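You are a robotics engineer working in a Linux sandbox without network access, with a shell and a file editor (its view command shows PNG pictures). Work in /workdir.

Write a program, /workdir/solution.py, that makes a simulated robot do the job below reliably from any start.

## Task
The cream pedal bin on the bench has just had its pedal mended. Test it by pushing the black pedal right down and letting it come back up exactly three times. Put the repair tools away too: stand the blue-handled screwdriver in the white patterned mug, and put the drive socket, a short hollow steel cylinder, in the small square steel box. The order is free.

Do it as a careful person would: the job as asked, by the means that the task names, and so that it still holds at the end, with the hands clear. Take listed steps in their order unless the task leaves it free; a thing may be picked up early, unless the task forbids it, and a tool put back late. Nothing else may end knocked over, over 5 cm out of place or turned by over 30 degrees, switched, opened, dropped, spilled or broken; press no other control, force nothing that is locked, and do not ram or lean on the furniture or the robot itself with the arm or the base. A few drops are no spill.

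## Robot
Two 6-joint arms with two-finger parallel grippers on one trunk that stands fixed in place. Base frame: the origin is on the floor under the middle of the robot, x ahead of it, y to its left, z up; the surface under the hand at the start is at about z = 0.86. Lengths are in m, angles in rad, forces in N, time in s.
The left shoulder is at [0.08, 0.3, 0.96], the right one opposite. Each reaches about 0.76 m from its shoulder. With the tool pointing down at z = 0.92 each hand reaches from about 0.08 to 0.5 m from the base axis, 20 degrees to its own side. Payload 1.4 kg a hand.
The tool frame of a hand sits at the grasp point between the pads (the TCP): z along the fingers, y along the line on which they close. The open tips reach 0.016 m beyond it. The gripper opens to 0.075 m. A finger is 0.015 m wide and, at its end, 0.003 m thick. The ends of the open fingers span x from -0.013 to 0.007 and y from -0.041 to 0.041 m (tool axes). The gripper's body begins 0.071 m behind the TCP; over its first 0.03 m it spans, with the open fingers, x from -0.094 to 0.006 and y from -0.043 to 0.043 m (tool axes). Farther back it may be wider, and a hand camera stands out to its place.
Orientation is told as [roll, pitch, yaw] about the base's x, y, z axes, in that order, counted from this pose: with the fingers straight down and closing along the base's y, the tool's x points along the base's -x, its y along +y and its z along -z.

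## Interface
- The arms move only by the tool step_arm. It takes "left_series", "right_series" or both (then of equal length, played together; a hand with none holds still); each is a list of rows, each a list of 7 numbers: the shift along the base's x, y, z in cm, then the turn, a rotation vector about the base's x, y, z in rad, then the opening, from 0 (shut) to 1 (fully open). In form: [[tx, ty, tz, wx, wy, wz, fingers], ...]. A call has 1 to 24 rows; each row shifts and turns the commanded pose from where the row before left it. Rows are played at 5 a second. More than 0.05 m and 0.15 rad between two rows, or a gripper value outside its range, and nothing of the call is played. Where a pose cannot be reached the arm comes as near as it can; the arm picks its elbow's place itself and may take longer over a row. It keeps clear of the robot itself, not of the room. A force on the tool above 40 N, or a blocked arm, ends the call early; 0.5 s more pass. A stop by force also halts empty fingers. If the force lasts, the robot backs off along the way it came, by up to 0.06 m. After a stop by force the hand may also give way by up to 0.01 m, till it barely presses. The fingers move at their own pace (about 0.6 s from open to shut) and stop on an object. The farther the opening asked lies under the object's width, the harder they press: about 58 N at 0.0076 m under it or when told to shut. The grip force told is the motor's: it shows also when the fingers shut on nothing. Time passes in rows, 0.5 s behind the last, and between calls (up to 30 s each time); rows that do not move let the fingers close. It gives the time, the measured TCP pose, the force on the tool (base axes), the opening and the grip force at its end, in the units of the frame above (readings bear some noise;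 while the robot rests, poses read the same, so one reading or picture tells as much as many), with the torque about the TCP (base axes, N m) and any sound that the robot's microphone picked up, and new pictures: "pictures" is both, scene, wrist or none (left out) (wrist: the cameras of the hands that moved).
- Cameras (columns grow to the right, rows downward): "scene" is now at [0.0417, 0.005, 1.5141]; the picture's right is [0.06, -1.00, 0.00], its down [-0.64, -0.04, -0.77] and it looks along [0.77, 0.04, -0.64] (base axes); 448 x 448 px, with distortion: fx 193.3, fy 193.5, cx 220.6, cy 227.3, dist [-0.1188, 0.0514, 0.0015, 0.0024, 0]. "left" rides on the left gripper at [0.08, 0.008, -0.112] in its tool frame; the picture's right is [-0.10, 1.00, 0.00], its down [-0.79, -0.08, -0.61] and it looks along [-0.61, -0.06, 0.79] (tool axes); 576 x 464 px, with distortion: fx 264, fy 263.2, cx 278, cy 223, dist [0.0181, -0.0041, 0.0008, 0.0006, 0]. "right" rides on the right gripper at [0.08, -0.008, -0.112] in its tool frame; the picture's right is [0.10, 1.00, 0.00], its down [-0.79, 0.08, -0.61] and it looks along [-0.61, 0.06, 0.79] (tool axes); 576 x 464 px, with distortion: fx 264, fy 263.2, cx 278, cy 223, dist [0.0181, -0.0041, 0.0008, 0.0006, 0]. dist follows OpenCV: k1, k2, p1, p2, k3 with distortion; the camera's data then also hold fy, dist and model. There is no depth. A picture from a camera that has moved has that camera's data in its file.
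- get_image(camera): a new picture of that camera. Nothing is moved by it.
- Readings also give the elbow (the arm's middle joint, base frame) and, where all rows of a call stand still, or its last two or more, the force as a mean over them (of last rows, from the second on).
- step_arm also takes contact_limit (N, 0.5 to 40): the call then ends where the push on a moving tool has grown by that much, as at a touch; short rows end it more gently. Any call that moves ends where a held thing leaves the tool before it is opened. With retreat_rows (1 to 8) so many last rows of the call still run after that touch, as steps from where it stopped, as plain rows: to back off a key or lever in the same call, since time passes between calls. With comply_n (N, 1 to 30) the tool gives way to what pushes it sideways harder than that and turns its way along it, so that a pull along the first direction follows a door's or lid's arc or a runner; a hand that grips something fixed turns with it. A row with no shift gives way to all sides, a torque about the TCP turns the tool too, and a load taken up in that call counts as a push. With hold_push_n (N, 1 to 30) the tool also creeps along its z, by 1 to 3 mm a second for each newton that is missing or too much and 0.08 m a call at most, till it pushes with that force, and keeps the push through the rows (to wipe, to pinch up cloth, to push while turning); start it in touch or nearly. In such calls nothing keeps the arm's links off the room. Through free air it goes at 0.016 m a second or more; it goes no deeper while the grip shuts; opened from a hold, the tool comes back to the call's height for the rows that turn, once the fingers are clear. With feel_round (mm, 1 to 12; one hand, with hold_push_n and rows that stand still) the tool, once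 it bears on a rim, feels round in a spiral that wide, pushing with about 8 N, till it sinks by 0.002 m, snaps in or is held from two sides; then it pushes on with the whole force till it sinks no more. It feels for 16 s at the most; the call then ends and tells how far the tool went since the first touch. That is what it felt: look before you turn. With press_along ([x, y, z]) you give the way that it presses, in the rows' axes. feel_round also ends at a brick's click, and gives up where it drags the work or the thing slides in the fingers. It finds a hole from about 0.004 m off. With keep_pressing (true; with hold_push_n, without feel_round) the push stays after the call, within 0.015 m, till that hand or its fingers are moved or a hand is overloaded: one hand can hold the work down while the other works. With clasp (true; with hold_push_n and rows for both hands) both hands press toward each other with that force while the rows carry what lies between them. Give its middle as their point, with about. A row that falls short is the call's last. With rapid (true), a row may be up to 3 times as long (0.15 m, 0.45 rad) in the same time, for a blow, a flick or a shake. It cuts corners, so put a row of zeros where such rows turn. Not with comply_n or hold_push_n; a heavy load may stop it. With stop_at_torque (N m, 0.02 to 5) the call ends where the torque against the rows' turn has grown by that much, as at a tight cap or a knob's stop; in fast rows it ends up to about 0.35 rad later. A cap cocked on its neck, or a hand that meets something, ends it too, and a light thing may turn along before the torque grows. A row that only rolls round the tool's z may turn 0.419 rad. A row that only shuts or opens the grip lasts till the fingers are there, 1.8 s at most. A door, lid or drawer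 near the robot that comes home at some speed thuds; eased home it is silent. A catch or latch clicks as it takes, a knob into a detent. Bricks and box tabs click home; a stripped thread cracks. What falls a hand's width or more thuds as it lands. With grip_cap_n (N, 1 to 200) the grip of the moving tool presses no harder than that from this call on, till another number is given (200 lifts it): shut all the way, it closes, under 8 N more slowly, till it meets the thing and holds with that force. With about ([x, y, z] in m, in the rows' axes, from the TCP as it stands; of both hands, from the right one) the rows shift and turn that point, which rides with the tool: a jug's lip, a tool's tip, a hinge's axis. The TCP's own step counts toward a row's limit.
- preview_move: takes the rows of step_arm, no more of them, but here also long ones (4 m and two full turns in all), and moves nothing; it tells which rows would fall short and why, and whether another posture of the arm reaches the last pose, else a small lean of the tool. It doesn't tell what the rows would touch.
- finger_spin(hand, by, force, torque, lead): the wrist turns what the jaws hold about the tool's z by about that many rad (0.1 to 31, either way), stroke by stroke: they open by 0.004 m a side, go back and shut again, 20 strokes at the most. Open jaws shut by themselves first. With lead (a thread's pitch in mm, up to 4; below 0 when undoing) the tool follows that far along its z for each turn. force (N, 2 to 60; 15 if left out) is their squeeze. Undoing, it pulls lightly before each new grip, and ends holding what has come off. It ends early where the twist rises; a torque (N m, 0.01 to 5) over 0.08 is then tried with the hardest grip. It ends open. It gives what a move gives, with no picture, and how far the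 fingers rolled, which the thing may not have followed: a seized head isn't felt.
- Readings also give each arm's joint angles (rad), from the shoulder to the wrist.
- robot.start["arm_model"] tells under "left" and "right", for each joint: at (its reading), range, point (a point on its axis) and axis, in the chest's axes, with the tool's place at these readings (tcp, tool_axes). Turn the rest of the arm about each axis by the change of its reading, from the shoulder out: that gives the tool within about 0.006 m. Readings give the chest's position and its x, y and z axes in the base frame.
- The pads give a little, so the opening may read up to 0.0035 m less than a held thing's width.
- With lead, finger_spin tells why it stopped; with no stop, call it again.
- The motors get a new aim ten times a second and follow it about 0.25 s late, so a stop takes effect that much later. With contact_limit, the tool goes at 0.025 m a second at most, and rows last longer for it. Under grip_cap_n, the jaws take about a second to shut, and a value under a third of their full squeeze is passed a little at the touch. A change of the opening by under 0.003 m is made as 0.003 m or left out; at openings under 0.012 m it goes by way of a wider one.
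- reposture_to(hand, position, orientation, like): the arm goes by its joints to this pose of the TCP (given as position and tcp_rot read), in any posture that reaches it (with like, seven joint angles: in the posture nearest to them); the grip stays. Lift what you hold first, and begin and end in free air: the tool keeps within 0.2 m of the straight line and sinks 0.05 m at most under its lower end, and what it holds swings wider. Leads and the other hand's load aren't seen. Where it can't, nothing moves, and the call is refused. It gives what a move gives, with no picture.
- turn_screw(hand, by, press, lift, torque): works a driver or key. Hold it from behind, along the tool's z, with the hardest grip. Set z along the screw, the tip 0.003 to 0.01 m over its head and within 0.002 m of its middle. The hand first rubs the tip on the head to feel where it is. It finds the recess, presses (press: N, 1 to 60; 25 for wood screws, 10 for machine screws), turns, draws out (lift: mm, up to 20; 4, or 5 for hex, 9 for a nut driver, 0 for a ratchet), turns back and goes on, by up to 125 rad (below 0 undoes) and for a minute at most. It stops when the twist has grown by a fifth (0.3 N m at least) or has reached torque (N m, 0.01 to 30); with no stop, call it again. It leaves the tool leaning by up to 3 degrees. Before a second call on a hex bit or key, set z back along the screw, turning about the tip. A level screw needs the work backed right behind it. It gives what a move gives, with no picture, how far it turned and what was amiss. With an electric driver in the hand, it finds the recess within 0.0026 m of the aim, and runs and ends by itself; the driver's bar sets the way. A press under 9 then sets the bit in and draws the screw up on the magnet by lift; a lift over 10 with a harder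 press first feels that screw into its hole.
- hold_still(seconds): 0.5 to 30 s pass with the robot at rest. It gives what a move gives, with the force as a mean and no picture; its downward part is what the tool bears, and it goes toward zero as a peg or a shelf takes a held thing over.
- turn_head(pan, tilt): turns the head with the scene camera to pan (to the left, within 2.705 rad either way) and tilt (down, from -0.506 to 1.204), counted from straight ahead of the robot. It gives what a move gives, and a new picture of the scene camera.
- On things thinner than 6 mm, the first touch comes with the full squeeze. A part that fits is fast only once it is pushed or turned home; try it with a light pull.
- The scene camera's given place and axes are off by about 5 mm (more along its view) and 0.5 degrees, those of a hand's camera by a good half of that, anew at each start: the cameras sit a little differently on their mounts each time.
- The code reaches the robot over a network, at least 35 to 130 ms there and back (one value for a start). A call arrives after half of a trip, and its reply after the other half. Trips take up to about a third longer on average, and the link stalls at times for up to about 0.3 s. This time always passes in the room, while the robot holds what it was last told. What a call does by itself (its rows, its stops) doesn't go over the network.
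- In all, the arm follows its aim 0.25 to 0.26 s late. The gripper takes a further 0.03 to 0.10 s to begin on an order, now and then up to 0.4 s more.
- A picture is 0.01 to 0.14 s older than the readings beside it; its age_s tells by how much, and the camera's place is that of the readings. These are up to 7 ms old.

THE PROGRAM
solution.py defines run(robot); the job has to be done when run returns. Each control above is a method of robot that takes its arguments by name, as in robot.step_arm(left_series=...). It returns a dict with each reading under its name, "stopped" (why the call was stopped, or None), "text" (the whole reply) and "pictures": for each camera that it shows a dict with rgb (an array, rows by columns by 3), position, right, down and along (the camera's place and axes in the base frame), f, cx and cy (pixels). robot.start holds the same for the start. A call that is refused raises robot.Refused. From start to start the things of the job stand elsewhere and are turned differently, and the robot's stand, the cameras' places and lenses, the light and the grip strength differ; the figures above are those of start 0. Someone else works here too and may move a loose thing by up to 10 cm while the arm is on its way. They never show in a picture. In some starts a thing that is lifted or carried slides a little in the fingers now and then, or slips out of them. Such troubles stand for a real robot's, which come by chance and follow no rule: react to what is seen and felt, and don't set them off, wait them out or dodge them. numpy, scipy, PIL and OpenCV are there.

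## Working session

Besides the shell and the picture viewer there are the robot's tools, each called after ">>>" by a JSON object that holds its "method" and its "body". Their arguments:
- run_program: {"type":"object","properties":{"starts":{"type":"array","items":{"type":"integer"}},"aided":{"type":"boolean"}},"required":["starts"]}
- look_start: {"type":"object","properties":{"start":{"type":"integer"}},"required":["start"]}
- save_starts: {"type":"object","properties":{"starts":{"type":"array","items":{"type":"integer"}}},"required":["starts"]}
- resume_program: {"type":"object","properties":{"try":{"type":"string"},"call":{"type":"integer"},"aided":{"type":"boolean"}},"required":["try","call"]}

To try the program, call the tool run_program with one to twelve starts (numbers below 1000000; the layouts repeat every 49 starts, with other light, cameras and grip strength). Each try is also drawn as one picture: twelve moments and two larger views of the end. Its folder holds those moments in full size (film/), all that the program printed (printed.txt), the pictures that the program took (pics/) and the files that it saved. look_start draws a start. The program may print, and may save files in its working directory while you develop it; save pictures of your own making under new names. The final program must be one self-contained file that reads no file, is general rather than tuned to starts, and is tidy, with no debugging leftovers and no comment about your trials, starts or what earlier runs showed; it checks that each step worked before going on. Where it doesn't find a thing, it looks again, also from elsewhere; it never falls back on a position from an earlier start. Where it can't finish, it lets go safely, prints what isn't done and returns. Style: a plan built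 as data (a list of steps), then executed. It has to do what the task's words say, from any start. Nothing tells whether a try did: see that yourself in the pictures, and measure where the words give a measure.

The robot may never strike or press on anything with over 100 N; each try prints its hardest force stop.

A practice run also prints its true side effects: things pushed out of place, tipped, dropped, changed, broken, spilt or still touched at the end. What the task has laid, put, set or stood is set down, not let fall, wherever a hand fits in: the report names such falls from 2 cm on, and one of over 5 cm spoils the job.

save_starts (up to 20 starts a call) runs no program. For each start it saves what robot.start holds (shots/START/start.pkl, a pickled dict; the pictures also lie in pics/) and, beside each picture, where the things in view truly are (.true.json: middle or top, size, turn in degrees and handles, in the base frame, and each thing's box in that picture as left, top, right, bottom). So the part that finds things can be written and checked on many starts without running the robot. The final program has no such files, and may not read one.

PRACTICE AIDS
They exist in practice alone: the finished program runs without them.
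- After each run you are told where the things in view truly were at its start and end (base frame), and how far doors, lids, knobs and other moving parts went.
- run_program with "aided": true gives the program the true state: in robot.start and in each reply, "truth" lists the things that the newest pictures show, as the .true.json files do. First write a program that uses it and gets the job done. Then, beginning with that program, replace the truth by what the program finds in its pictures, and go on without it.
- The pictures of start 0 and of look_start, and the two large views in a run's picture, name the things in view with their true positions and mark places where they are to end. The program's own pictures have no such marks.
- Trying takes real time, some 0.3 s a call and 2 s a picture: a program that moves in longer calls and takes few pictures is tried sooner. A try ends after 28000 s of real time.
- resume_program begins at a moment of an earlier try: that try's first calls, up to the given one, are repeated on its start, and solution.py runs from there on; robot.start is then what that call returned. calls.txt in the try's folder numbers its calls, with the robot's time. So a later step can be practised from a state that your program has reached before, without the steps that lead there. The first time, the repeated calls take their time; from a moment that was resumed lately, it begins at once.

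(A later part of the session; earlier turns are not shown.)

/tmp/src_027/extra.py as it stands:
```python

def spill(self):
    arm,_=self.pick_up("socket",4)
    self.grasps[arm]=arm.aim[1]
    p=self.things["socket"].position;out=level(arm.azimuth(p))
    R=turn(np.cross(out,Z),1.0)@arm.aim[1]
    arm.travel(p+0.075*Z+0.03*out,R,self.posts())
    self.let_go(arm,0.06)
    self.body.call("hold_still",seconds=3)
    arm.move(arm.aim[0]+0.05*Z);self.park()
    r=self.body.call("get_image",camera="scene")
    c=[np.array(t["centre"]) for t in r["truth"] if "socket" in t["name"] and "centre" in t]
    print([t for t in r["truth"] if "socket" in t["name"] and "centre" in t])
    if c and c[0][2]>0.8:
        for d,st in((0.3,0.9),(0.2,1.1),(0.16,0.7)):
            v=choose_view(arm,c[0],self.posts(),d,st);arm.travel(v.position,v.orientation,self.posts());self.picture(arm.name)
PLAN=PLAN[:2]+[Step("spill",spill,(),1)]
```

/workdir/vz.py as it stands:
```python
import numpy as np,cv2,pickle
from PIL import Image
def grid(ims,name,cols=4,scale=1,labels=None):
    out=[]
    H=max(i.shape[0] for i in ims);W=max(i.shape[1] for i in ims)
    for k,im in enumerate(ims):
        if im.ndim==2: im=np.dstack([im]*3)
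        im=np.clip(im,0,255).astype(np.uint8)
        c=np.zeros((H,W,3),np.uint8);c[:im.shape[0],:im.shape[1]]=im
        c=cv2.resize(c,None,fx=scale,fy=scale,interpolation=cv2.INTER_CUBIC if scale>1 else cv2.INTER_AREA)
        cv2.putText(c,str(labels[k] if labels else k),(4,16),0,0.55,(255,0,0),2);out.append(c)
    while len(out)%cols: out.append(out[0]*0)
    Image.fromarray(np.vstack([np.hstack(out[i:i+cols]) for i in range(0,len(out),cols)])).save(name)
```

```bash
cd /workdir && cat src/vision.py
```

```text
from plan import *  # dev

# ---------------------------------------------------------------- seeing

# edges: pairs of end points; normals: of the two faces at each edge; cues: (colour, weight, points that have it);
# axis: the thing's own; yaws and pitch: how finely to search; good: the least score of a find;
# twins: shifts and turns that look much alike.
Shape = namedtuple("Shape", "edges normals cues axis yaws pitch good twins", defaults=[()])
Fit = namedtuple("Fit", "score position orientation shape")

# How far height and lean may be off, the heights to search at, the places to try at each, the finest blur in pixels.
Style = namedtuple("Style", "height lean levels seeds blur")
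FROM_HEAD = Style(0.001, 0.003, [0.0], 6, 0.6)
FROM_HAND = Style(0.007, 0.04, [-0.012, 0.0, 0.012], 2, 1.0)
FOLLOWING = Style(0.005, 0.025, [0.0], 3, 1.0)


def circle(radius, count, height=0.0):
    return radius * level(np.arange(count) * 2 * np.pi / count) + height * Z


def block(xs, ys, zs):
    return np.stack(grid(xs, ys, zs), -1)


def plate(half_x, half_y, corner):
    """A rectangle with rounded corners."""
    arcs = corner * level((np.arange(4)[:, None] + np.linspace(0, 1, 4)) * np.pi / 2)
    return (arcs + (np.sign(circle(1, 8)[1::2]) * [half_x - corner, half_y - corner, 0])[:, None]).reshape(-1, 3)


def solid(section, profile, piece, offset=(0, 0, 0)):
    """Short edges of a body whose section is scaled along a profile of (height, scale), with their faces' normals."""
    rings = np.array([scale * section + height * Z for height, scale in profile]) + offset
    onward = np.roll(rings, -1, 1)
    faces = unit(np.cross((onward - rings)[1:] + (onward - rings)[:-1], np.diff(rings, axis=0)))
    ends = [(rings[1:-1], onward[1:-1]), (rings[:-1], rings[1:])]
    sides = [(faces[:-1], faces[1:]), (faces, np.roll(faces, 1, 1))]
    ends, sides = (np.vstack([np.stack(pair, 2).reshape(-1, 2, 3) for pair in pairs]) for pairs in (ends, sides))
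    cuts = [np.linspace(a, b, int(norm(b - a) / piece + 0.8) + 1) for a, b in ends]
    edges = np.vstack([np.stack([cut[:-1], cut[1:]], 1) for cut in cuts])
    return edges, np.repeat(sides, [len(cut) - 1 for cut in cuts], 0)


def marking(ring, normals):
    """The edges of a closed line drawn on a surface. Their short normals make them count as creases."""
    return np.stack([ring, np.roll(ring, -1, 0)], 1), 0.5 * np.stack([normals + 0 * ring] * 2, 1)


def joined(*solids, orientation=np.eye(3)):
    return [np.vstack(parts) @ orientation.T for parts in zip(*solids)]


ROUND, LYING, UPTURNED = circle(1.0, 28), turn(Y, np.pi / 2), turn(Y, np.pi)
SOCKET_PROFILE = [(-0.015, 0.0129), (-0.015, 0.013), (0.015, 0.0135), (0.015, 0.0134)]
HANDLE_PROFILE = [(-0.038, 0.0059), (-0.038, 0.006), (-0.027, 0.0137), (0.022, 0.0137), (0.043, 0.0088),
                  (0.057, 0.0116), (0.062, 0.003), (0.1, 0.003)]
BOX_PROFILE = [(0, 0.0508), (0, 0.0509), (0.025, 0.0509), (0.025, 0.0508)]
MUG_PROFILE = [(0.001, 0.0339), (0.001, 0.034), (0.03, 0.036), (0.103, 0.043), (0.103, 0.0429)]
PEDAL_PROFILE = [(-0.01, 0.96), (-0.01, 0.97), (-0.007, 1.01), (-0.003, 1.01), (0, 0.95), (0, 0.9)]
BIN_PROFILE = [(-0.021, 0.1189), (-0.021, 0.119), (0.1, 0.119)]
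SOCKET = [solid(ROUND, SOCKET_PROFILE, 0.002), marking(circle(0.0132, 28, -0.0075), ROUND),
          marking(circle(0.0084, 56, 0.015), Z), marking(circle(0.009, 56, -0.015), -Z)]
ROUND_SOCKET = [("bench", 0.7, circle(0.022, 10, 0.008)), ("bench", 0.3, circle(0.036, 10, -0.005))]

# For each thing, the ways in which it can rest, the usual one first; and the height of its origin over the bench.
SHAPES = {
    "socket": [Shape(*joined(*SOCKET), [("black", 1.0, circle(0.004, 5, 0.015)), *ROUND_SOCKET], Z, 1, 0.004, 0.33),
               Shape(*joined(*SOCKET, orientation=UPTURNED), [("dull", 1.0, circle(0.005, 5, 0.015)), *ROUND_SOCKET],
                     Z, 1, 0.004, 0.44),
               Shape(*joined(*SOCKET, orientation=LYING),
                     [("dull", 1.0, block([-0.011, 0, 0.011], [-0.008, 0, 0.008], 0)),
                      ("bench", 1.0, circle(0.031, 14))], X, 12, 0.005, 0.3, [(0.0, np.pi)])],
    "screwdriver": [Shape(*joined(solid(ROUND, HANDLE_PROFILE, 0.005), orientation=LYING),
                          [("blue", 1.0, block(np.linspace(-0.028, 0.052, 7), [-0.004, 0.004], 0)),
                           ("bench", 0.5, block(np.linspace(-0.03, 0.07, 4), [-0.028, 0.028], 0)),
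                           ("blue", 1.0, block([-0.021, -0.015], np.linspace(-0.024, 0.024, 13), 0)),
                           ("blue", -1.0, block([0.039, 0.045], np.linspace(-0.024, 0.024, 13), 0))],
                          X, 24, 0.008, 0.22, [(0.024, np.pi)])],
    "box": [Shape(*solid(circle(1.0, 8)[1::2], BOX_PROFILE, 0.006),
                  [("steel", 1.0, block([-0.024, 0, 0.024], [-0.024, 0, 0.024], [0.008, 0.02])),
                   ("bench", 0.7, circle(0.07, 14, 0.012))], X, 1, 0.008, 0.18, [(0.0, np.pi / 4)])],
    "mug": [Shape(*solid(ROUND, MUG_PROFILE, 0.009),
                  [("pale", 1.0, np.vstack([circle(0.028, 9, MUG_HEIGHT), circle(0.012, 3, MUG_HEIGHT)])),
                   ("patterned", 0.8, circle(0.004, 4, 0.025)), ("wood", 0.25, circle(0.075, 14))],
                  Z, 1, 0.008, 0.16)],
    "pedal": [Shape(*joined(solid(plate(0.0245, 0.0475, 0.012), PEDAL_PROFILE, 0.005),
                            solid(circle(1.0, 48), BIN_PROFILE, 0.02, -BIN_SETBACK * X)),
                    [("dark", 1.0, block([-0.012, 0.012], np.linspace(-0.036, 0.036, 4), -0.003)),
                     ("pale", 1.0, block(-0.06, [-0.06, 0, 0.06], [0.0, 0.03, 0.08, 0.15])),
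                     ("bench", 0.5, block([0.03, 0.07], [-0.08, 0.08], -0.044))], X, 24, 0.012, 0.2)],
}
BOXED_SOCKET = [shape._replace(cues=shape.cues[:1], good=0.25) for shape in SHAPES["socket"]]
REST = {"socket": 0.015, "screwdriver": 0.0125, "box": 0.0, "mug": 0.0, "pedal": 0.044}


def ramp(values, low, high):
    """-1 at low and beyond, 1 at high and beyond."""
    return np.clip(2 * (values - low) / (high - low) - 1, -1, 1)


def placed(points, positions, orientations):
    return positions[:, None] + points.reshape(-1, 3) @ orientations.swapaxes(1, 2)


class View:
    """A picture without lens distortion. Its colours count from those of the bench's wood,
    as they are given, or else as they show within reach of a point."""

    def __init__(self, picture, around, reach, hidden, wood=None):
        height, width = picture["rgb"].shape[:2]
        lens = np.array([[picture["f"], 0, picture["cx"]], [0, picture["fy"], picture["cy"]], [0, 0, 1]])
        straight = lens + np.outer([30, 30, 0], Z)
        sources = cv2.initUndistortRectifyMap(lens, np.array(picture["dist"], float), None, straight,
                                              (width + 60, height + 60), cv2.CV_32FC1)
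        self.origin = np.array(picture["position"])
        self.projection = (straight @ np.array([picture[axis] for axis in ("right", "down", "along")])).T
        self.seen = cv2.remap(np.ones((height, width), np.float32), *sources, cv2.INTER_NEAREST)
        self.colours, self.grains = {}, {}
        self.hide(hidden)
        image = cv2.remap(picture["rgb"].astype(np.float32), *sources, cv2.INTER_LINEAR, None, cv2.BORDER_REPLICATE)
        red, green, blue = np.log(image + 6).transpose(2, 0, 1)
        self.tones = np.dstack([(red + 2 * green + blue) / 4, blue - red, green - (red + blue) / 2])
        self.tones[..., 1:] = cv2.GaussianBlur(self.tones[..., 1:], (0, 0), 0.8)
        self.wood = self.wood_tones(around * [1, 1, 0] + TABLE * Z, reach) if wood is None else wood
        self.tones -= self.wood
        self.colours = self.judge_colours(picture["f"] * 0.034 / norm(around - self.origin))

    def project(self, points):
        scaled = (points - self.origin) @ self.projection
        return (scaled[..., :2] / np.maximum(scaled[..., 2:], 0.01)).clip(-9999, 9999).astype(np.float32)

    def sample(self, image, points):
        return cv2.remap(image, self.project(points.reshape(-1, *points.shape[-2:])), None, cv2.INTER_LINEAR)

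    def hide(self, bodies):
        """Disregard what lies within the outline of each set of points."""
        for corners, image in product(bodies, [self.seen, *self.colours.values(), *self.grains.values()]):
            cv2.fillConvexPoly(image, cv2.convexHull(self.project(corners).astype(np.int32)), 0)

    def wood_tones(self, around, reach):
        spots = around + np.array([circle(share * reach, 30) for share in np.linspace(0.3, 1.0, 10)])
        tones = self.sample(self.tones, spots)[self.sample(self.seen, spots) > 0.9]
        if len(tones) < 10:
            raise Trouble("the bench is out of sight")
        tones = tones[tones[:, 0] >= np.percentile(tones[:, 0], 90) - 0.8]
        return np.median(tones[tones[:, 1] <= np.percentile(tones[:, 1], 60)], 0)

    def judge_colours(self, patch):
        """For each colour a map from -1 (not it) to 1 (it); 0 where nothing is seen. A pattern has black and
        white within a patch of so many pixels."""
        light, cool, leafy = self.tones.transpose(2, 0, 1)
        plain = ramp(np.abs(leafy + 0.03), 0.22, 0.12)
        near = np.ones((2 * round(patch) + 1,) * 2, np.uint8)
        darkest, lightest = cv2.erode(light * self.seen, near), cv2.dilate(light, near)
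        matt = cv2.morphologyEx(light - cool, cv2.MORPH_OPEN, np.ones((2 * round(patch / 6) + 1,) * 2, np.uint8))
        tests = {"patterned": [ramp(darkest, -0.35, -0.9), ramp(lightest, -0.7, -0.3)],
                 "black": [ramp(light, -0.2, -1.3)],
                 "dull": [ramp(matt, 0.0, -0.4), ramp(cool, 0.75, 0.55), plain],
                 "dark": [ramp(light - cool, -0.25, -0.6), ramp(light, 0.1, -0.15), ramp(cool, -0.05, 0.1)],
                 "blue": [ramp(cool, 0.25, 0.75), plain],
                 "steel": [ramp(cool, 0.08, 0.24), ramp(cool, 0.75, 0.55), ramp(light, 0.15, -0.1), plain],
                 "pale": [ramp(cool, 0.04, 0.17), ramp(light, -0.5, -0.15), plain],
                 "wood": [ramp(np.abs(cool), 0.22, 0.1), ramp(light, -1.2, -0.7), plain],
                 "bench": [ramp(light - 2 * cool, -0.9, -0.45), plain]}
        return {colour: np.min(maps, 0) * self.seen for colour, maps in tests.items()}

    def grain(self, blur):
        """Where the picture has edges, and how they run (as cosine and sine of twice their angle)."""
        if blur not in self.grains:
            down, right = np.gradient(blur * cv2.GaussianBlur(self.tones[..., :2], (0, 0), blur), axis=(0, 1))
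            parts = np.stack([down ** 2 - right ** 2, -2 * down * right, down ** 2 + right ** 2], 2).sum(-1)
            parts = cv2.GaussianBlur(parts, (0, 0), 0.6 * blur)
            strength = np.sqrt(parts[..., 2:]) + 1e-4
            self.grains[blur] = parts[..., :2] * self.seen[..., None] / (strength * (strength + 0.06))
        return self.grains[blur]

    def share(self, colour, points):
        """The share of the points that show a colour."""
        return (self.sample(self.colours[colour], points) > 0.1).mean()

    def colour_score(self, shape, positions, orientations):
        scores = [self.sample(self.colours[colour], placed(points, positions, orientations)).mean(1)
                  for colour, _, points in shape.cues]
        return np.average(scores, 0, [weight for _, weight, _ in shape.cues])

    def outline(self, shape, position, orientation):
        """The edges that show from here: creases of faces in sight, and the silhouette."""
        sights = (self.origin - position) @ orientation - shape.edges.mean(1)
        facing = (shape.normals * sights[:, None]).sum(-1) > 0
        crease = shape.normals.prod(1).sum(-1) < 0.5
        return shape.edges[np.where(crease, facing.any(1), facing[:, 0] != facing[:, 1])]

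    def edge_score(self, edges, positions, orientations, blur):
        ends = self.project(placed(edges, positions, orientations))
        first, second = ends[:, ::2], ends[:, 1::2]
        (right, down), length = (second - first).transpose(2, 0, 1), norm(second - first) + 1e-3
        grain = cv2.remap(self.grain(blur), (first + second) / 2, None, cv2.INTER_LINEAR)
        agreement = (grain[..., 0] * (right ** 2 - down ** 2) + grain[..., 1] * 2 * right * down) / length ** 2
        return np.average(agreement, 1, length / norm(edges[:, 1] - edges[:, 0]))

    def refine(self, seed, style):
        """Shift and turn a shape until it fits best, by drawing ever closer samples.
        Height is varied along the line of sight, which leaves the shape in place in the picture."""
        shape, sight = seed.shape, unit(seed.position - self.origin)
        shifts = np.array([X, Y, sight / max(abs(sight[2]), 0.4)])
        doubt = np.array([1.0, 1.0, style.height, style.lean, style.lean, 9.0])
        scatter = np.diag(np.square([*[0.7 * shape.pitch] * 2, *doubt[2:5], np.pi / max(shape.yaws, 8)]))
        random, middle = np.random.default_rng(0), np.zeros(6)
        for blur in (3, 3, 3, 2, 2, 2, 1.4, 1.4, 1.4, 1, 1, 1, 1):
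            samples = np.vstack([middle, random.multivariate_normal(middle, scatter, 120)])
            positions = seed.position + samples[:, :3] @ shifts
            orientations = turn(samples[:, 3:] * [1, 1, 0]) @ turn(Z, samples[:, 5]) @ seed.orientation
            edges = self.outline(shape, positions[0], orientations[0])
            sharp = self.edge_score(edges, positions, orientations, blur * style.blur)
            coloured = self.colour_score(shape, positions, orientations)
            best = np.argsort(0.004 * np.square(samples / doubt).sum(1) - sharp - 0.5 * coloured)[:15]
            scatter = 0.3 * scatter + 0.7 * (samples[best] - middle).T @ (samples[best] - middle) / len(best)
            middle = samples[best].mean(0)
        return Fit(sharp[best[0]] * max(coloured[best[0]], 0), positions[best[0]], orientations[best[0]], shape)

    def seeds(self, shape, style, around, reach):
        """The places, well apart and within an arm's length, that suit the shape best at a first glance."""
        steps = np.arange(-reach, reach, shape.pitch)
        spots = block(steps, steps, 0.0)
        spots = around + spots[(norm(spots) < reach) & (norm(np.abs(around + spots) - SHOULDER_PLACE) < 0.82)]
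        if not len(spots):
            return
        parts, tries = np.array_split(spots, len(spots) // 20000 + 1), []
        for yaw in turn(Z, np.arange(shape.yaws) * 2 * np.pi / shape.yaws):
            coloured = np.hstack([self.colour_score(shape, part, yaw[None]) for part in parts])
            likely = np.argsort(-coloured)[:2500 // min(shape.yaws, 8)]
            edges = self.outline(shape, spots[likely[0]], yaw)
            scores = coloured[likely] + 2 * self.edge_score(edges, spots[likely], yaw[None], 2 * style.blur)
            tries.append((scores, spots[likely], np.tile(yaw, (len(likely), 1, 1))))
        scores, spots, yaws = map(np.concatenate, zip(*tries))
        for _ in range(style.seeds):
            best = scores.argmax()
            if scores[best] > 0.3:
                yield Fit(scores[best], spots[best], yaws[best], shape)
            scores[norm(spots - spots[best]) < 0.025] = 0

    def fits(self, shapes, style, around, reach, hint=None):
        """Good fits of the shapes within reach of a point, the best first. A hint is a Thing to try as well."""
        seeds = [seed for shape, height in product(shapes, style.levels)
                 for seed in self.seeds(shape, style, around + height * Z, reach)]
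        seeds += [Fit(0, position + shift * orientation[:, 0], turn(Z, angle) @ orientation, shape)
                  for _, position, orientation, shape in seeds for shift, angle in shape.twins]
        seeds += [Fit(0, hint.position, turn(Z, heading(hint.axis)), shape) for shape in shapes if hint]
        fits = [self.refine(seed, style) for seed in seeds]
        return sorted([fit for fit in fits if fit.score >= fit.shape.good], key=lambda fit: -fit.score)


BALL = unit(block([-1, 0, 1], [-1, 0, 1], [-1, 0, 1]))


def capsule(centres, radii):
    return (np.array(centres)[:, None] + np.reshape(radii, (-1, 1, 1)) * BALL).reshape(-1, 3)


def hand_outline(arm):
    """Corners of the fingers, of the gripper's body and of what it holds."""
    position, orientation = arm.pose
    finger = np.vstack([block([-0.013, 0.006], [0, 0.003], 0.016), block([-0.06, 0.008], [0, 0.033], -0.06)])
    finger += arm.opening / 2 * Y
    parts = [finger, finger * [1, -1, 1], block([-0.09, 0.01], [-0.058, 0.058], [-0.068, -0.13])]
    return [position + corners @ orientation.T for corners in parts]


def load_outline(arm):
    position, orientation = arm.pose
    centres = position + arm.load[:, :3] @ orientation.T
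    return [capsule(centres[k:k + 2], arm.load[k:k + 2, 3] + 0.003) for k in range(len(centres))]


def arm_outline(arm):
    position, orientation = arm.pose
    _, _, elbow, wrist = arm.forward(arm.inverse(position, orientation)[0])
    hand = position + BODY_SPHERES[:, :3] @ orientation.T
    parts = [([arm.base, elbow], 0.055), ([elbow, wrist], 0.05), ([wrist, hand[7]], 0.045), (hand[:8], 0.03),
             (hand[8:], 0.02)]
    return [capsule(*part) for part in parts] + hand_outline(arm) + load_outline(arm)


def off_limits(pedal, edge):
    """Corners of where no loose thing can show: the bin, its pedal, and what lies beyond the edge of the bench."""
    parts = [np.vstack([circle(0.122, 16, -0.04), circle(0.135, 16, 0.31)]) - BIN_SETBACK * X,
             plate(0.026, 0.05, 0.01), block([edge, edge + 0.35], [-0.7, 0.7], -REST["pedal"])]
    return [pedal.position + corners @ turn(Z, heading(pedal.axis)).T for corners in parts]


def front_edge(view, pedal):
    """How far in front of the pedal the lit top of the bench ends."""
    forths = np.arange(0.08, 0.5, 0.005)
    spots = block(forths, np.linspace(-0.4, 0.4, 40), TABLE) @ turn(Z, heading(pedal.axis)).T
    spots = spots.reshape(len(forths), -1, 3) + pedal.position * [1, 1, 0]
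    light, seen = view.sample(view.tones, spots)[..., 0], view.sample(view.seen, spots) > 0.9
    ended = ((light > -0.25) & seen).sum(1) < 0.25 * seen.sum(1)
    return forths[np.argmax(ended)] if ended.any() else forths[-1]
```

```bash
cd /workdir && cat src/job.py
```

```text
from vision import *  # dev

# ---------------------------------------------------------------- the job

THINGS = ["pedal", "mug", "screwdriver", "box", "socket"]
HEAD_TILT = 0.85
NEAR = 0.04

# A tool in a hand: how it lies in the tool frame, and how the hand was turned when it took it.
Hold = namedtuple("Hold", "name thing orientation")


def levelled(axis):
    return Z if abs(axis[2]) > 0.7 else level(heading(axis))


def thing_of(name, fit):
    """The thing that a fit shows. The mug goes by its rim."""
    offset = MUG_HEIGHT * (fit.orientation[:, 2] - Z) if name == "mug" else 0.0
    return Thing(fit.position + offset, levelled(fit.orientation @ fit.shape.axis))


class Job:
    def __init__(self, robot):
        self.body = Body(robot)
        self.arms = self.body.arms
        self.pan = self.body.state["head pan, tilt"][0]
        self.parks = {arm: np.array([-abs(arm.azimuth(arm.aim[0])) - 1.05, 0.05, 1.65, 1.1, np.pi / 2, 0])
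                      for arm in self.arms}
        self.things, self.lost, self.edge = {}, set(THINGS), None
        self.refuted = {name: [] for name in THINGS}  # places where a close look has not shown the thing
        self.holds, self.stowed, self.presses = {}, set(), 0
        self.upset = False  # whether a thing may have fallen over

    def place(self, name, thing):
        """Remember a thing, at the height at which it must really rest."""
        self.things[name] = Thing(np.r_[thing.position[:2], TABLE + REST[name]], levelled(thing.axis))
        self.lost.discard(name)

    def taken(self):
        return self.stowed | {hold.name for hold in self.holds.values()}

    def posts(self):
        return posts_of(self.things, self.taken())

    # ---- looking

    def picture(self, camera):
        return self.body.call("get_image", camera=camera)["pictures"][camera]

    def head_view(self, swerve=0.0):
        if norm(np.subtract(self.body.state["head pan, tilt"], [self.pan + swerve, HEAD_TILT])) > 0.03:
            self.body.call("turn_head", pan=self.pan + swerve, tilt=HEAD_TILT)
        hidden = [part for arm in self.arms for part in arm_outline(arm)]
        return View(self.picture("scene"), 0.55 * level(self.pan) + TABLE * Z, 0.35, hidden)

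    def hand_view(self, arm, point):
        return View(self.picture(arm.name), point, 0.1, hand_outline(arm) + load_outline(arm))

    def locate(self, view, name):
        """Place a thing anew from a head picture, near its last place if it is there. A hidden one keeps its place."""
        areas = [(0.55 * level(self.pan) + (TABLE + REST[name]) * Z, 0.6)]
        if name not in self.lost:
            position, axis = self.things[name]
            if view.sample(view.seen, position + SHAPES[name][0].edges[:, 0] @ turn(Z, heading(axis)).T).mean() < 0.9:
                return
            areas.insert(0, (position, 0.13))
        self.lost.add(name)
        for around, reach in areas:
            for fit in view.fits(SHAPES[name][:1], FROM_HEAD, around, reach):
                if all(norm(fit.position - wrong) > 0.025 for wrong in self.refuted[name]):
                    note("glance", name, fit)  # dev
                    self.place(name, thing_of(name, fit))
                    return
        note("glance", name, None)  # dev

    def glance(self, swerve=0.0):
        view = self.head_view(swerve)
        self.locate(view, "pedal")
        if "pedal" in self.things:
            self.edge = self.edge or front_edge(view, self.things["pedal"])
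            view.hide(off_limits(self.things["pedal"], self.edge))
            for name in THINGS[1:]:
                if name not in self.taken():
                    self.locate(view, name)

    def lookouts(self, name):
        """Poses from which the hands' cameras see the bench, high over all that may stand there but the bin."""
        pedal = self.things["pedal"]
        posts = self.posts() + [Post(*pedal.position[:2], 0.7, TABLE + MUG_HEIGHT)]
        points = pedal.position + 0.07 * pedal.axis + np.outer(np.linspace(-0.3, 0.3, 5), np.cross(Z, pedal.axis))
        points[:, 2] = TABLE + REST[name]
        for point in sorted(points, key=lambda point: norm(point - self.things.get(name, pedal).position)):
            lookout = best_of(choose_view(arm, point, posts, 0.25, 1.0) for arm in self.holds or self.arms)
            if np.isfinite(lookout.cost):
                yield lookout, point, posts

    def find(self, name):
        """Place a thing anew: with the head, turned to either side if need be, or else with the hands."""
        for swerve in (0.0, 0.45, -0.45):
            self.glance(swerve)
            if name not in self.lost:
                return
        for (_, arm, position, orientation), point, posts in self.lookouts(name) if "pedal" in self.things else ():
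            self.park(keep=arm)
            arm.travel(position, orientation, posts)
            view = self.hand_view(arm, point)
            view.hide(off_limits(self.things["pedal"], self.edge) if name != "pedal" else [])
            for fit in view.fits(SHAPES[name], FROM_HAND, point, 0.28)[:1]:
                note("spot", name, fit)  # dev
                self.place(name, thing_of(name, fit))
                self.refuted[name].clear()
                return
            self.glance()
            if name not in self.lost:
                return
        raise Trouble(f"the {name} is not to be found")

    def survey(self):
        self.glance()
        for name in THINGS:
            if name in self.lost:
                self.find(name)

    def spot(self, view, name, before=None):
        """Find a thing in a hand's picture: where it was just seen, or else around its known place."""
        fit = before and view.refine(before, FOLLOWING)
        if not fit or fit.score < max(fit.shape.good, 0.6 * before.score):
            hint = thing_of(name, before) if before else self.things[name]
            fits = view.fits(SHAPES[name][:3 if self.upset else 1], FROM_HAND, hint.position, 0.13, hint)
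            if not fits:
                note("spot", name, None)  # dev
                self.refuted[name].append(self.things[name].position)
                raise Trouble(f"the hand's camera does not see the {name}")
            fit = fits[0]
        note("spot", name, fit)  # dev
        self.place(name, thing_of(name, fit))
        return fit

    # ---- moving

    def raise_hands(self):
        """Lift both hands from where they start, and swing them out of the head's view."""
        for arm in self.arms:
            arm.get_in_step()
        self.body.play({arm: arm.straight(arm.aim[0] + 0.08 * Z, step=0.045) for arm in self.arms})
        self.body.play({arm: arm.swing([self.parks[arm]]) for arm in self.arms})

    def parked(self, arm):
        return norm(arm.aim[0] - arm.forward(self.parks[arm])[0]) < 0.03

    def park(self, keep=None):
        for arm in self.arms:
            if arm is not keep and not self.parked(arm):
                arm.travel(*arm.forward(self.parks[arm])[:2], self.posts())

    def close_in(self, name, choice):
        """Come near a pose that was planned for a thing, looking at the thing from two distances.
        Gives the thing as the hand sees it and the pose that goes with that; None if the plan no longer fits."""
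        _, arm, position, orientation = choice
        planned, fit = self.things[name], None
        self.park(keep=arm)
        for distance in (HOVER, NEAR):
            camera = position + orientation @ HAND_CAMERA - planned.position
            while unit(camera + distance * way_out(orientation))[2] < 0.33 and distance < HOVER:
                distance += 0.01
            if fit:
                arm.glide(position + distance * way_out(orientation), orientation)
            else:
                arm.travel(position + distance * way_out(orientation), orientation, self.posts())
            fit = self.spot(self.hand_view(arm, planned.position), name, fit)
            seen = thing_of(name, fit)
            spin = heading(turn(Z, -heading(planned.axis)) @ seen.axis)
            spin = {"screwdriver": spin, "socket": np.arctan(np.tan(spin))}.get(name, 0.0)
            position = seen.position + turn(Z, spin) @ (choice.position - planned.position)
            orientation = turn(Z, spin) @ choice.orientation
            moved = norm((seen.position - planned.position)[:2]) > 0.03 or abs(spin) > 0.25
            if moved or standing(seen) != standing(planned) or arm.inverse(position, orientation)[1] < 0:
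                arm.move(arm.aim[0] + (HOVER - distance) * way_out(orientation))
                return None
        return seen, position, orientation

    def approach(self, name, choose):
        """Plan a pose at a thing and come near it; plan anew whenever the thing turns out to be elsewhere."""
        self.find(name)
        for _ in range(4):
            choice = choose()
            if not np.isfinite(choice.cost):
                raise Trouble(f"no hand can work at the {name}")
            note("choice", name, choice)  # dev
            found = self.close_in(name, choice)
            if found:
                return choice.arm, *found
        raise Trouble(f"the {name} is not seen at any one place")

    # ---- the tools

    def pick_up(self, name, detour):
        """Grasp a tool and lift it. Gives the arm, and whether the tool can go straight home from that grasp."""
        plans = []

        def choose():
            plans.append(choose_grasp(self.arms, name, self.things, detour))
            plans[-1][0].arm.grip = WORK_OPENING / FULL_OPENING
            return plans[-1][0]

        arm, seen, position, orientation = self.approach(name, choose)
        arm.glide(position + 0.014 * Z, orientation, step=0.012)
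        arm.settle(position, across=Z)
        if arm.lower(position, -Z, 0.02, 0.02):
            # What lies higher than it looked also lies nearer to the camera.
            higher = arm.lowest_tip + REST[name] - seen.position[2]
            shift = higher * (Z + orientation @ unit(HAND_CAMERA) * [1, 1, 0])
            seen = seen._replace(position=seen.position + shift)
            note("higher", name, higher)  # dev
            if name == "socket":
                arm.move(arm.aim[0] + 0.008 * Z)
                arm.settle(position + shift, across=Z)
        hold = in_hand(seen, *arm.pose)
        note("grasp", name, position, arm.pose[0], arm.aim[0], hold)  # dev
        arm.set_grip(0.0)
        if arm.opening >= 0.034:  # a finger has caught on the edge of the bench
            arm.move(arm.aim[0] + 0.025 * Z, step=0.005)
        if not EMPTY < arm.opening < 0.034:
            arm.set_grip(WORK_OPENING)
            raise Trouble(f"the fingers did not get the {name}")
        self.picture(arm.name)  # dev
        hold = Thing(hold.position * [1, 0, 1], unit(hold.axis * [1, 0, 1]))
        self.holds[arm], arm.load = Hold(name, hold, orientation), spheres_of(name, hold)
        arm.move(arm.aim[0] + 0.05 * Z, step=0.015)
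        return arm, plans[-1][1]

    def let_go(self, arm, opening):
        name, hold, _ = self.holds.pop(arm)
        position, orientation = arm.pose
        self.place(name, Thing(position + orientation @ hold.position, orientation @ hold.axis))
        arm.load = NO_LOAD
        arm.set_grip(opening)

    def empty_hands(self):
        """Set what is held on a free part of the bench."""
        for arm, (name, hold, orientation) in list(self.holds.items()):
            goal = choose_relay(self.arms, arm, name, hold, orientation, self.things, self.edge)
            note("choice", "relay", goal)  # dev
            if not np.isfinite(goal.cost):
                raise Trouble(f"there is no place to set the {name} down")
            arm.travel(goal.position + 0.04 * Z, goal.orientation, self.posts())
            if not arm.lower(goal.position, -Z, 0.035, 0.035):
                raise Trouble(f"the {name} does not meet the bench")
            self.let_go(arm, WORK_OPENING)
            arm.move(arm.aim[0] + HOVER * way_out(goal.orientation), step=0.02)

    def put_in_box(self, arm):
        _, hold, upright = self.holds[arm]
        _, _, position, orientation = self.approach("box", lambda: into_box(arm, hold, upright, self.things))
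        arm.glide(position + 0.032 * Z, orientation)
        arm.settle(position, across=Z)
        if not arm.lower(position, -Z, 0.016, 0.025):
            raise Trouble("the socket does not meet the floor of the box")
        self.let_go(arm, 0.037)
        arm.move(arm.aim[0] + 0.035 * Z, step=0.012)
        arm.glide(position + HOVER * way_out(orientation), orientation)
        view = self.hand_view(arm, position)
        fits = view.fits(BOXED_SOCKET, FOLLOWING, self.spot(view, "box").position + (BOX_FLOOR + 0.015) * Z, 0.028)
        note("boxed", "socket", fits[0] if fits else None)  # dev
        if not fits:
            raise Trouble("the socket is not seen in the box")

    def way_into_mug(self, arm):
        goal = into_mug(arm, self.holds[arm].thing, None, self.things)
        if not np.isfinite(goal.cost):
            raise Trouble("the screwdriver cannot be stood in the mug from this grasp")
        return goal

    def sight_mug(self, arm):
        """Look at the mug past the screwdriver until two looks agree. Gives its height, and the last view."""
        self.find("mug")
        self.park(keep=arm)
        before = None
        for steepness in (0.85, 0.6, 0.85, 0.6, 1.0):
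            mug, goal = self.things["mug"], self.way_into_mug(arm)
            lookout = choose_view(arm, mug.position + 0.07 * Z, self.posts(), 0.2, steepness,
                                  goal._replace(position=goal.position + 0.12 * Z))
            if np.isfinite(lookout.cost):
                arm.travel(lookout.position, lookout.orientation, self.posts())
                view = self.hand_view(arm, mug.position)
                seen = thing_of("mug", self.spot(view, "mug"))
                if before is not None and norm(seen.position - before) < 0.018:
                    self.place("mug", Thing((seen.position + before) / 2, Z))
                    return (seen.position + before)[2] / 2, view
                before = seen.position
        raise Trouble("the mug is not seen at any one place")

    def stand_in_mug(self, arm):
        height, view = self.sight_mug(arm)
        goal, hold = self.way_into_mug(arm), self.holds[arm].thing
        note("choice", "mug", goal)  # dev
        position, down = goal.position + (height - TABLE) * Z, goal.orientation @ hold.axis
        arm.travel(position - 0.135 * down, goal.orientation, self.posts())
        arm.glide(position - 0.12 * down, goal.orientation)
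        arm.settle(position, across=down)
        self.picture("scene")  # dev
        if not arm.lower(position, down, 0.022, 0.03):
            raise Trouble("the screwdriver does not meet the floor of the mug")
        mouth = self.things["mug"].position + MUG_HEIGHT * Z
        collar = hold.position + np.linspace(0.045, 0.055, 5)[:, None] * hold.axis + block(0, [-0.004, 0, 0.004], 0)[:, None]
        bare = View(self.picture(arm.name), mouth, 0, [], view.wood).share("blue", arm.pose[0] + collar @ arm.pose[1].T)
        note("bare", bare)  # dev
        if bare > 0.5:
            raise Trouble("the screwdriver has gone down in front of the mug")
        self.let_go(arm, 0.06)
        arm.move(arm.aim[0] - 0.07 * goal.orientation[:, 2] + 0.02 * Z, step=0.015)
        over = mouth + block(np.linspace(-0.05, 0.05, 21), np.linspace(-0.05, 0.05, 21), [0.02, 0.035])
        blue = View(self.picture(arm.name), mouth, 0, [], view.wood).share("blue", over)
        note("blue", blue)  # dev
        if blue < 0.04:
            raise Trouble("the screwdriver is not seen in the mug")

    def put_away(self, name):
        """Bring a tool home. It is set down and taken anew if it cannot get there as it is held."""
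        if HOME_OF[name] in self.lost:
            self.find(HOME_OF[name])
        for detour in (4, 9, 20):
            arm, direct = self.pick_up(name, detour)
            if direct and np.isfinite(INTO[name](arm, *self.holds[arm][1:], self.things).cost):
                {"socket": self.put_in_box, "screwdriver": self.stand_in_mug}[name](arm)
                self.stowed.add(name)
                return
            self.empty_hands()
        raise Trouble(f"no hand can bring the {name} to the {HOME_OF[name]}")

    # ---- the pedal

    def lid_open(self):
        """Whether the head sees the bin's dark mouth in place of its lid."""
        view, pedal = self.head_view(), self.things["pedal"]
        mouth = pedal.position - BIN_SETBACK * pedal.axis + circle(0.05, 12, 0.29)
        light = np.median(view.sample(view.tones, mouth)[..., 0])
        note("lid", light)  # dev
        return light < -0.2

    def push_down(self, arm):
        """From a touch on the pedal, push until it clicks at the bottom; if need be harder, without letting go."""
        position, orientation = arm.pose
        self.body.sounds = ""
        try:
            for effort in (1.0, 1.1, 1.18):
                sunk = (position - arm.pose[0] + (orientation - arm.pose[1]) @ FINGERTIP)[2]
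                arm.bear_down(max(PEDAL_TRAVEL + 0.005 - sunk, 0.008), effort)
                note("push", arm.pose[0] - position + (arm.pose[1] - orientation) @ FINGERTIP, arm.inverse(*arm.aim)[0] - arm.inverse(*arm.pose)[0], self.body.sounds)  # dev
                self.lid_open()  # dev
                if "click" in self.body.sounds:
                    return
            raise Trouble("the pedal does not go right down")
        finally:
            self.presses += "click" in self.body.sounds

    def press_pedal(self, number):
        def choose():
            choice = choose_press(self.arms, self.things)
            choice.arm.grip = 0.0
            return choice

        while self.presses < number:
            arm, _, position, orientation = self.approach("pedal", choose)
            arm.glide(position + 0.012 * Z, orientation, step=0.012)
            arm.settle(position, across=Z)
            if not arm.lower(position - 0.004 * Z, -Z, 0.025, 0.025):
                raise Trouble("the fingers do not meet the pedal")
            touch = arm.pose
            self.picture(arm.name)  # dev
            self.push_down(arm)
            arm.play(arm.swing([arm.inverse(touch[0] + 0.004 * Z, touch[1])[0]], 0.015))
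            arm.glide(position + NEAR * way_out(orientation), orientation)
            note("released", self.body.sounds)  # dev
        if self.lid_open():
            raise Trouble("the pedal has not come back up: the lid is still open")

    # ---- running the plan

    def recover(self):
        """After a trouble: note what has left the fingers, back away from the bench and clear the view."""
        self.upset = True
        self.body.call("hold_still", seconds=1.5)
        for arm in self.arms:
            position, orientation = arm.aim
            away = 0.07 * way_out(orientation)
            if arm in self.holds and arm.opening < EMPTY:
                self.let_go(arm, 0.0)
            elif arm in self.holds:
                lowest = min(position + arm.load[:, :3] @ orientation.T, key=lambda point: point[2])
                in_mug = "mug" in self.things and norm((lowest - self.things["mug"].position)[:2]) < 0.08
                away = max(TABLE + (MUG_HEIGHT + 0.025 if in_mug else 0.06) - lowest[2], 0) * Z
            while norm(away) > 0.02 and arm.inverse(position + away, orientation)[1] < 0:
                away *= 0.8
            if not self.parked(arm):
                arm.move(position + away, step=0.02)
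            arm.get_in_step()
        self.park(keep=next(iter(self.holds), None))

    def attempt(self, step):
        for _ in range(step.tries):
            try:
                self.empty_hands()
                step.action(self, *step.arguments)
                return True
            except Trouble as trouble:
                print(f"{step.words}: {trouble}")
            try:
                self.recover()
            except Trouble as trouble:
                print(f"backing away: {trouble}")
        return False


Step = namedtuple("Step", "words action arguments tries")

PLAN = [
    Step("clear the view", Job.raise_hands, (), 1),
    Step("find the things", Job.survey, (), 1),
    Step("put the socket in the box", Job.put_away, ("socket",), 5),
    Step("first press of the pedal", Job.press_pedal, (1,), 3),
    Step("second press of the pedal", Job.press_pedal, (2,), 3),
    Step("third press of the pedal", Job.press_pedal, (3,), 3),
    Step("stand the screwdriver in the mug", Job.put_away, ("screwdriver",), 5),
    Step("take the hands away", Job.park, (), 3),
]


def run(robot):
    job = Job(robot)
    undone = [step.words for step in PLAN if not job.attempt(step)]
    print("Not done: " + "; ".join(undone) if undone else "All done.")
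```

```bash
cd /workdir && cat /tmp/p.py && cat /tmp/c.py && cat pn.py && cat sm.py && cat build.py && ls runs | tail -12
```

```text
"""p.py cols scale run:call,call ... : pictures of the calls, with the noted fits"""
import sys;sys.path.insert(0,'/workdir')
from tl import *
from vision import *
from vz import grid as G
ims=[];lab=[]
for spec in sys.argv[3:]:
    run,calls=spec.split(':');run=glob.glob('/workdir/runs/'+run)[0]
    st,L=pickle.load(open(run+'/log.pkl','rb'));N=pickle.load(open(run+'/notes.pkl','rb'))
    for c in map(int,calls.split(',')):
        for h,p in L[c-1]['reply']['pictures'].items():
            im=straight(p).copy()
            try:
                v=View(p,np.array(p['position'])+0.2*np.array(p['along']),0.5,[])
                for i,n in N:
                    if i==c and n[0] in('spot','glance') and n[2] is not None: draw(v,n[1],Fit(*n[2]),im)
            except Trouble: pass
            ims.append(im[30:-30,30:-30]);lab.append(f'{run.split("_start")[1]}:{c}')
G(ims,'viz/a.png',int(sys.argv[1]),float(sys.argv[2]),lab)
"""c.py run from to: list calls with commanded and measured"""
import sys;sys.path.insert(0,'/workdir')
from tl import *
np.set_printoptions(precision=3,suppress=True,linewidth=220)
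st,L=pickle.load(open(glob.glob('/workdir/runs/'+sys.argv[1])[0]+'/log.pkl','rb'));state=dict(st)
a,b=int(sys.argv[2]),int(sys.argv[3])
for i,e in enumerate(L):
    prev=dict(state);state.update(e['reply'])
    if not a<=i+1<=b: continue
    if e['control']!='step_arm': print(i+1,e['control'],e['args'] if e['control']!='reposture_to' else '');continue
    for h in('left','right'):
        if h+'_series' in e['args']:
            r=np.array(e['args'][h+'_series']);arm=[x for x in Body(FakeRobot(state)).arms if x.name==h][0]
            print(i+1,h[0],len(r),'cmd',r[:,:3].sum(0)/100,'moved',np.array(state[h+'_position'])-prev[h+'_position'],'at',arm.pose[0],'z',arm.pose[1][:,2],'F',np.array(state[h+'_force']).round(0),'op',state[h+'_opening'],(e['reply']['stopped'] or '')[:50],e['reply'].get('heard') or '')
"""pn.py run kinds...: print notes"""
import pickle,sys,glob,numpy as np
np.set_printoptions(precision=3,suppress=True,linewidth=220)
def f(x):
    if isinstance(x,(float,np.floating)): return f'{x:.3f}'
    if isinstance(x,np.ndarray): return str(x) if x.ndim<2 else 'R'
    if isinstance(x,(list,tuple)): return '('+' '.join(map(f,x))+')'
    return str(x)
if __name__=='__main__':
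  for run in sorted(glob.glob('runs/'+sys.argv[1])):
    print('==',run,open(run+'/printed.txt').read().strip()[:600])
    for i,n in pickle.load(open(run+'/notes.pkl','rb')):
        if n[0] in sys.argv[2:] or len(sys.argv)<3: print(i,*map(f,n))
"""sm.py runs: one line of checks for each run"""
import pickle,sys,glob,numpy as np
for run in sorted(glob.glob('runs/'+sys.argv[1]),key=lambda r:(r.split('_')[0],int(r.split('start')[1]))):
    N=pickle.load(open(run+'/notes.pkl','rb'));g=lambda k:[n for i,n in N if n[0]==k];s=int(run.split('start')[1])
    low={}
    for n in g('spot'): low[n[1][:3]]=min(low.get(n[1][:3],9),n[2][0] if n[2] else 0)
    print(s,f'L{s%49}','high',[round(1000*n[2]) for n in g('higher')],'min',{k:round(float(v),2) for k,v in low.items()},'box',[n[2] and round(float(n[2][0]),2) for n in g('boxed')],
      'push',len(g('push')),'bare',[round(float(n[1]),2) for n in g('bare')],'blue',[round(float(n[1]),2) for n in g('blue')],'lost',[n[1][:3] for n in g('glance') if n[2] is None])
"""python build.py [dev]: join src/ into solution.py"""
import sys,re
dev='dev' in sys.argv
out=''
for n in ['core','plan','vision','job']:
    s=open(f'/workdir/src/{n}.py').read()
    s=re.sub(r'^from \w+ import \*  # dev\n','',s)
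    out+=s+'\n'
if not dev: out=''.join(l for l in out.splitlines(True) if not l.rstrip().endswith('# dev'))
out=out.rstrip()+'\n'
if dev:
    out+='''

import pickle
class Rec:
    def __init__(s,robot):
        s._r=robot;s.start=robot.start;s.Refused=robot.Refused;s.LOG=[]
    def __getattr__(s,n):
        f=getattr(s._r,n)
        def g(**k):
            r=f(**k);s.LOG.append(dict(control=n,args=k,reply=r,tag=None));return r
        return g
def plain(x):
    if isinstance(x,Arm): return x.name
    if isinstance(x,Shape): return next((k for v in [*SHAPES.values(),BOXED_SOCKET] for k,y in enumerate(v) if y is x),0)
    if isinstance(x,(tuple,list)): return [plain(v) for v in x]
    return x
real_run=run
def run(robot):
    global REC
    REC=Rec(robot)
    try: real_run(REC)
    finally:
        pickle.dump((REC.start,REC.LOG),open('log.pkl','wb'));pickle.dump(plain(NOTES),open('notes.pkl','wb'))
'''
    import os
    if os.path.exists('/workdir/src/extra.py'): out+=open('/workdir/src/extra.py').read()
open('/workdir/solution.py','w').write(out)
compile(out,'solution.py','exec');print(len(out.splitlines()),'lines')
028_start4
028_start42
028_start48
028_start9
029_start1008
029_start1013
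029_start1024
029_start1026
029_start982
029_start985
029_start996
029_start999
```

```bash
cd /workdir && export OMP_NUM_THREADS=1 OPENBLAS_NUM_THREADS=1 && python /tmp/p.py 3 0.9 '029_start1008:125,126' '029_start1026:193' '029_start999:158' '029_start982:26' '029_start1026:9,27' 2>&1 | tail -3; python pn.py '029*' blue bare
```

```text
== runs/029_start1008 stand the screwdriver in the mug: the screwdriver is not seen in the mug
stand the screwdriver in the mug: no hand can grasp the screwdriver
stand the screwdriver in the mug: no hand can grasp the screwdriver
stand the screwdriver in the mug: no hand can grasp the screwdriver
stand the screwdriver in the mug: no hand can grasp the screwdriver
Not done: stand the screwdriver in the mug
123 bare 0.000
126 blue 0.018
== runs/029_start1013 first press of the pedal: stopped in row 17 (right hand): the force on the tool passed its limit at 40 N (the readings are from after the stop); the commanded pose is now the measured one
All done.
120 bare 0.000
123 blue 0.163
== runs/029_start1024 All done.
141 bare 0.000
144 blue 0.320
== runs/029_start1026 put the socket in the box: the hand's camera does not see the socket
put the socket in the box: the hand's camera does not see the socket
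stand the screwdriver in the mug: the screwdriver is not seen in the mug
stand the screwdriver in the mug: no hand can grasp the screwdriver
stand the screwdriver in the mug: no hand can grasp the screwdriver
stand the screwdriver in the mug: no hand can grasp the screwdriver
stand the screwdriver in the mug: no hand can grasp the screwdriver
Not done: stand the screwdriver in the mug
190 bare 0.000
193 blue 0.025
== runs/029_start982 put the socket in the box: the hand's camera does not see the box
All done.
166 bare 0.000
169 blue 0.294
== runs/029_start985 All done.
150 bare 0.000
153 blue 0.239
== runs/029_start996 stand the screwdriver in the mug: the screwdriver has gone down in front of the mug
stand the screwdriver in the mug: the hand's camera does not see the mug
stand the screwdriver in the mug: the hand's camera does not see the mug
stand the screwdriver in the mug: the hand's camera does not see the mug
stand the screwdriver in the mug: the hand's camera does not see the mug
Not done: stand the screwdriver in the mug
140 bare 1.000
== runs/029_start999 All done.
155 bare 0.000
158 blue 0.083
```

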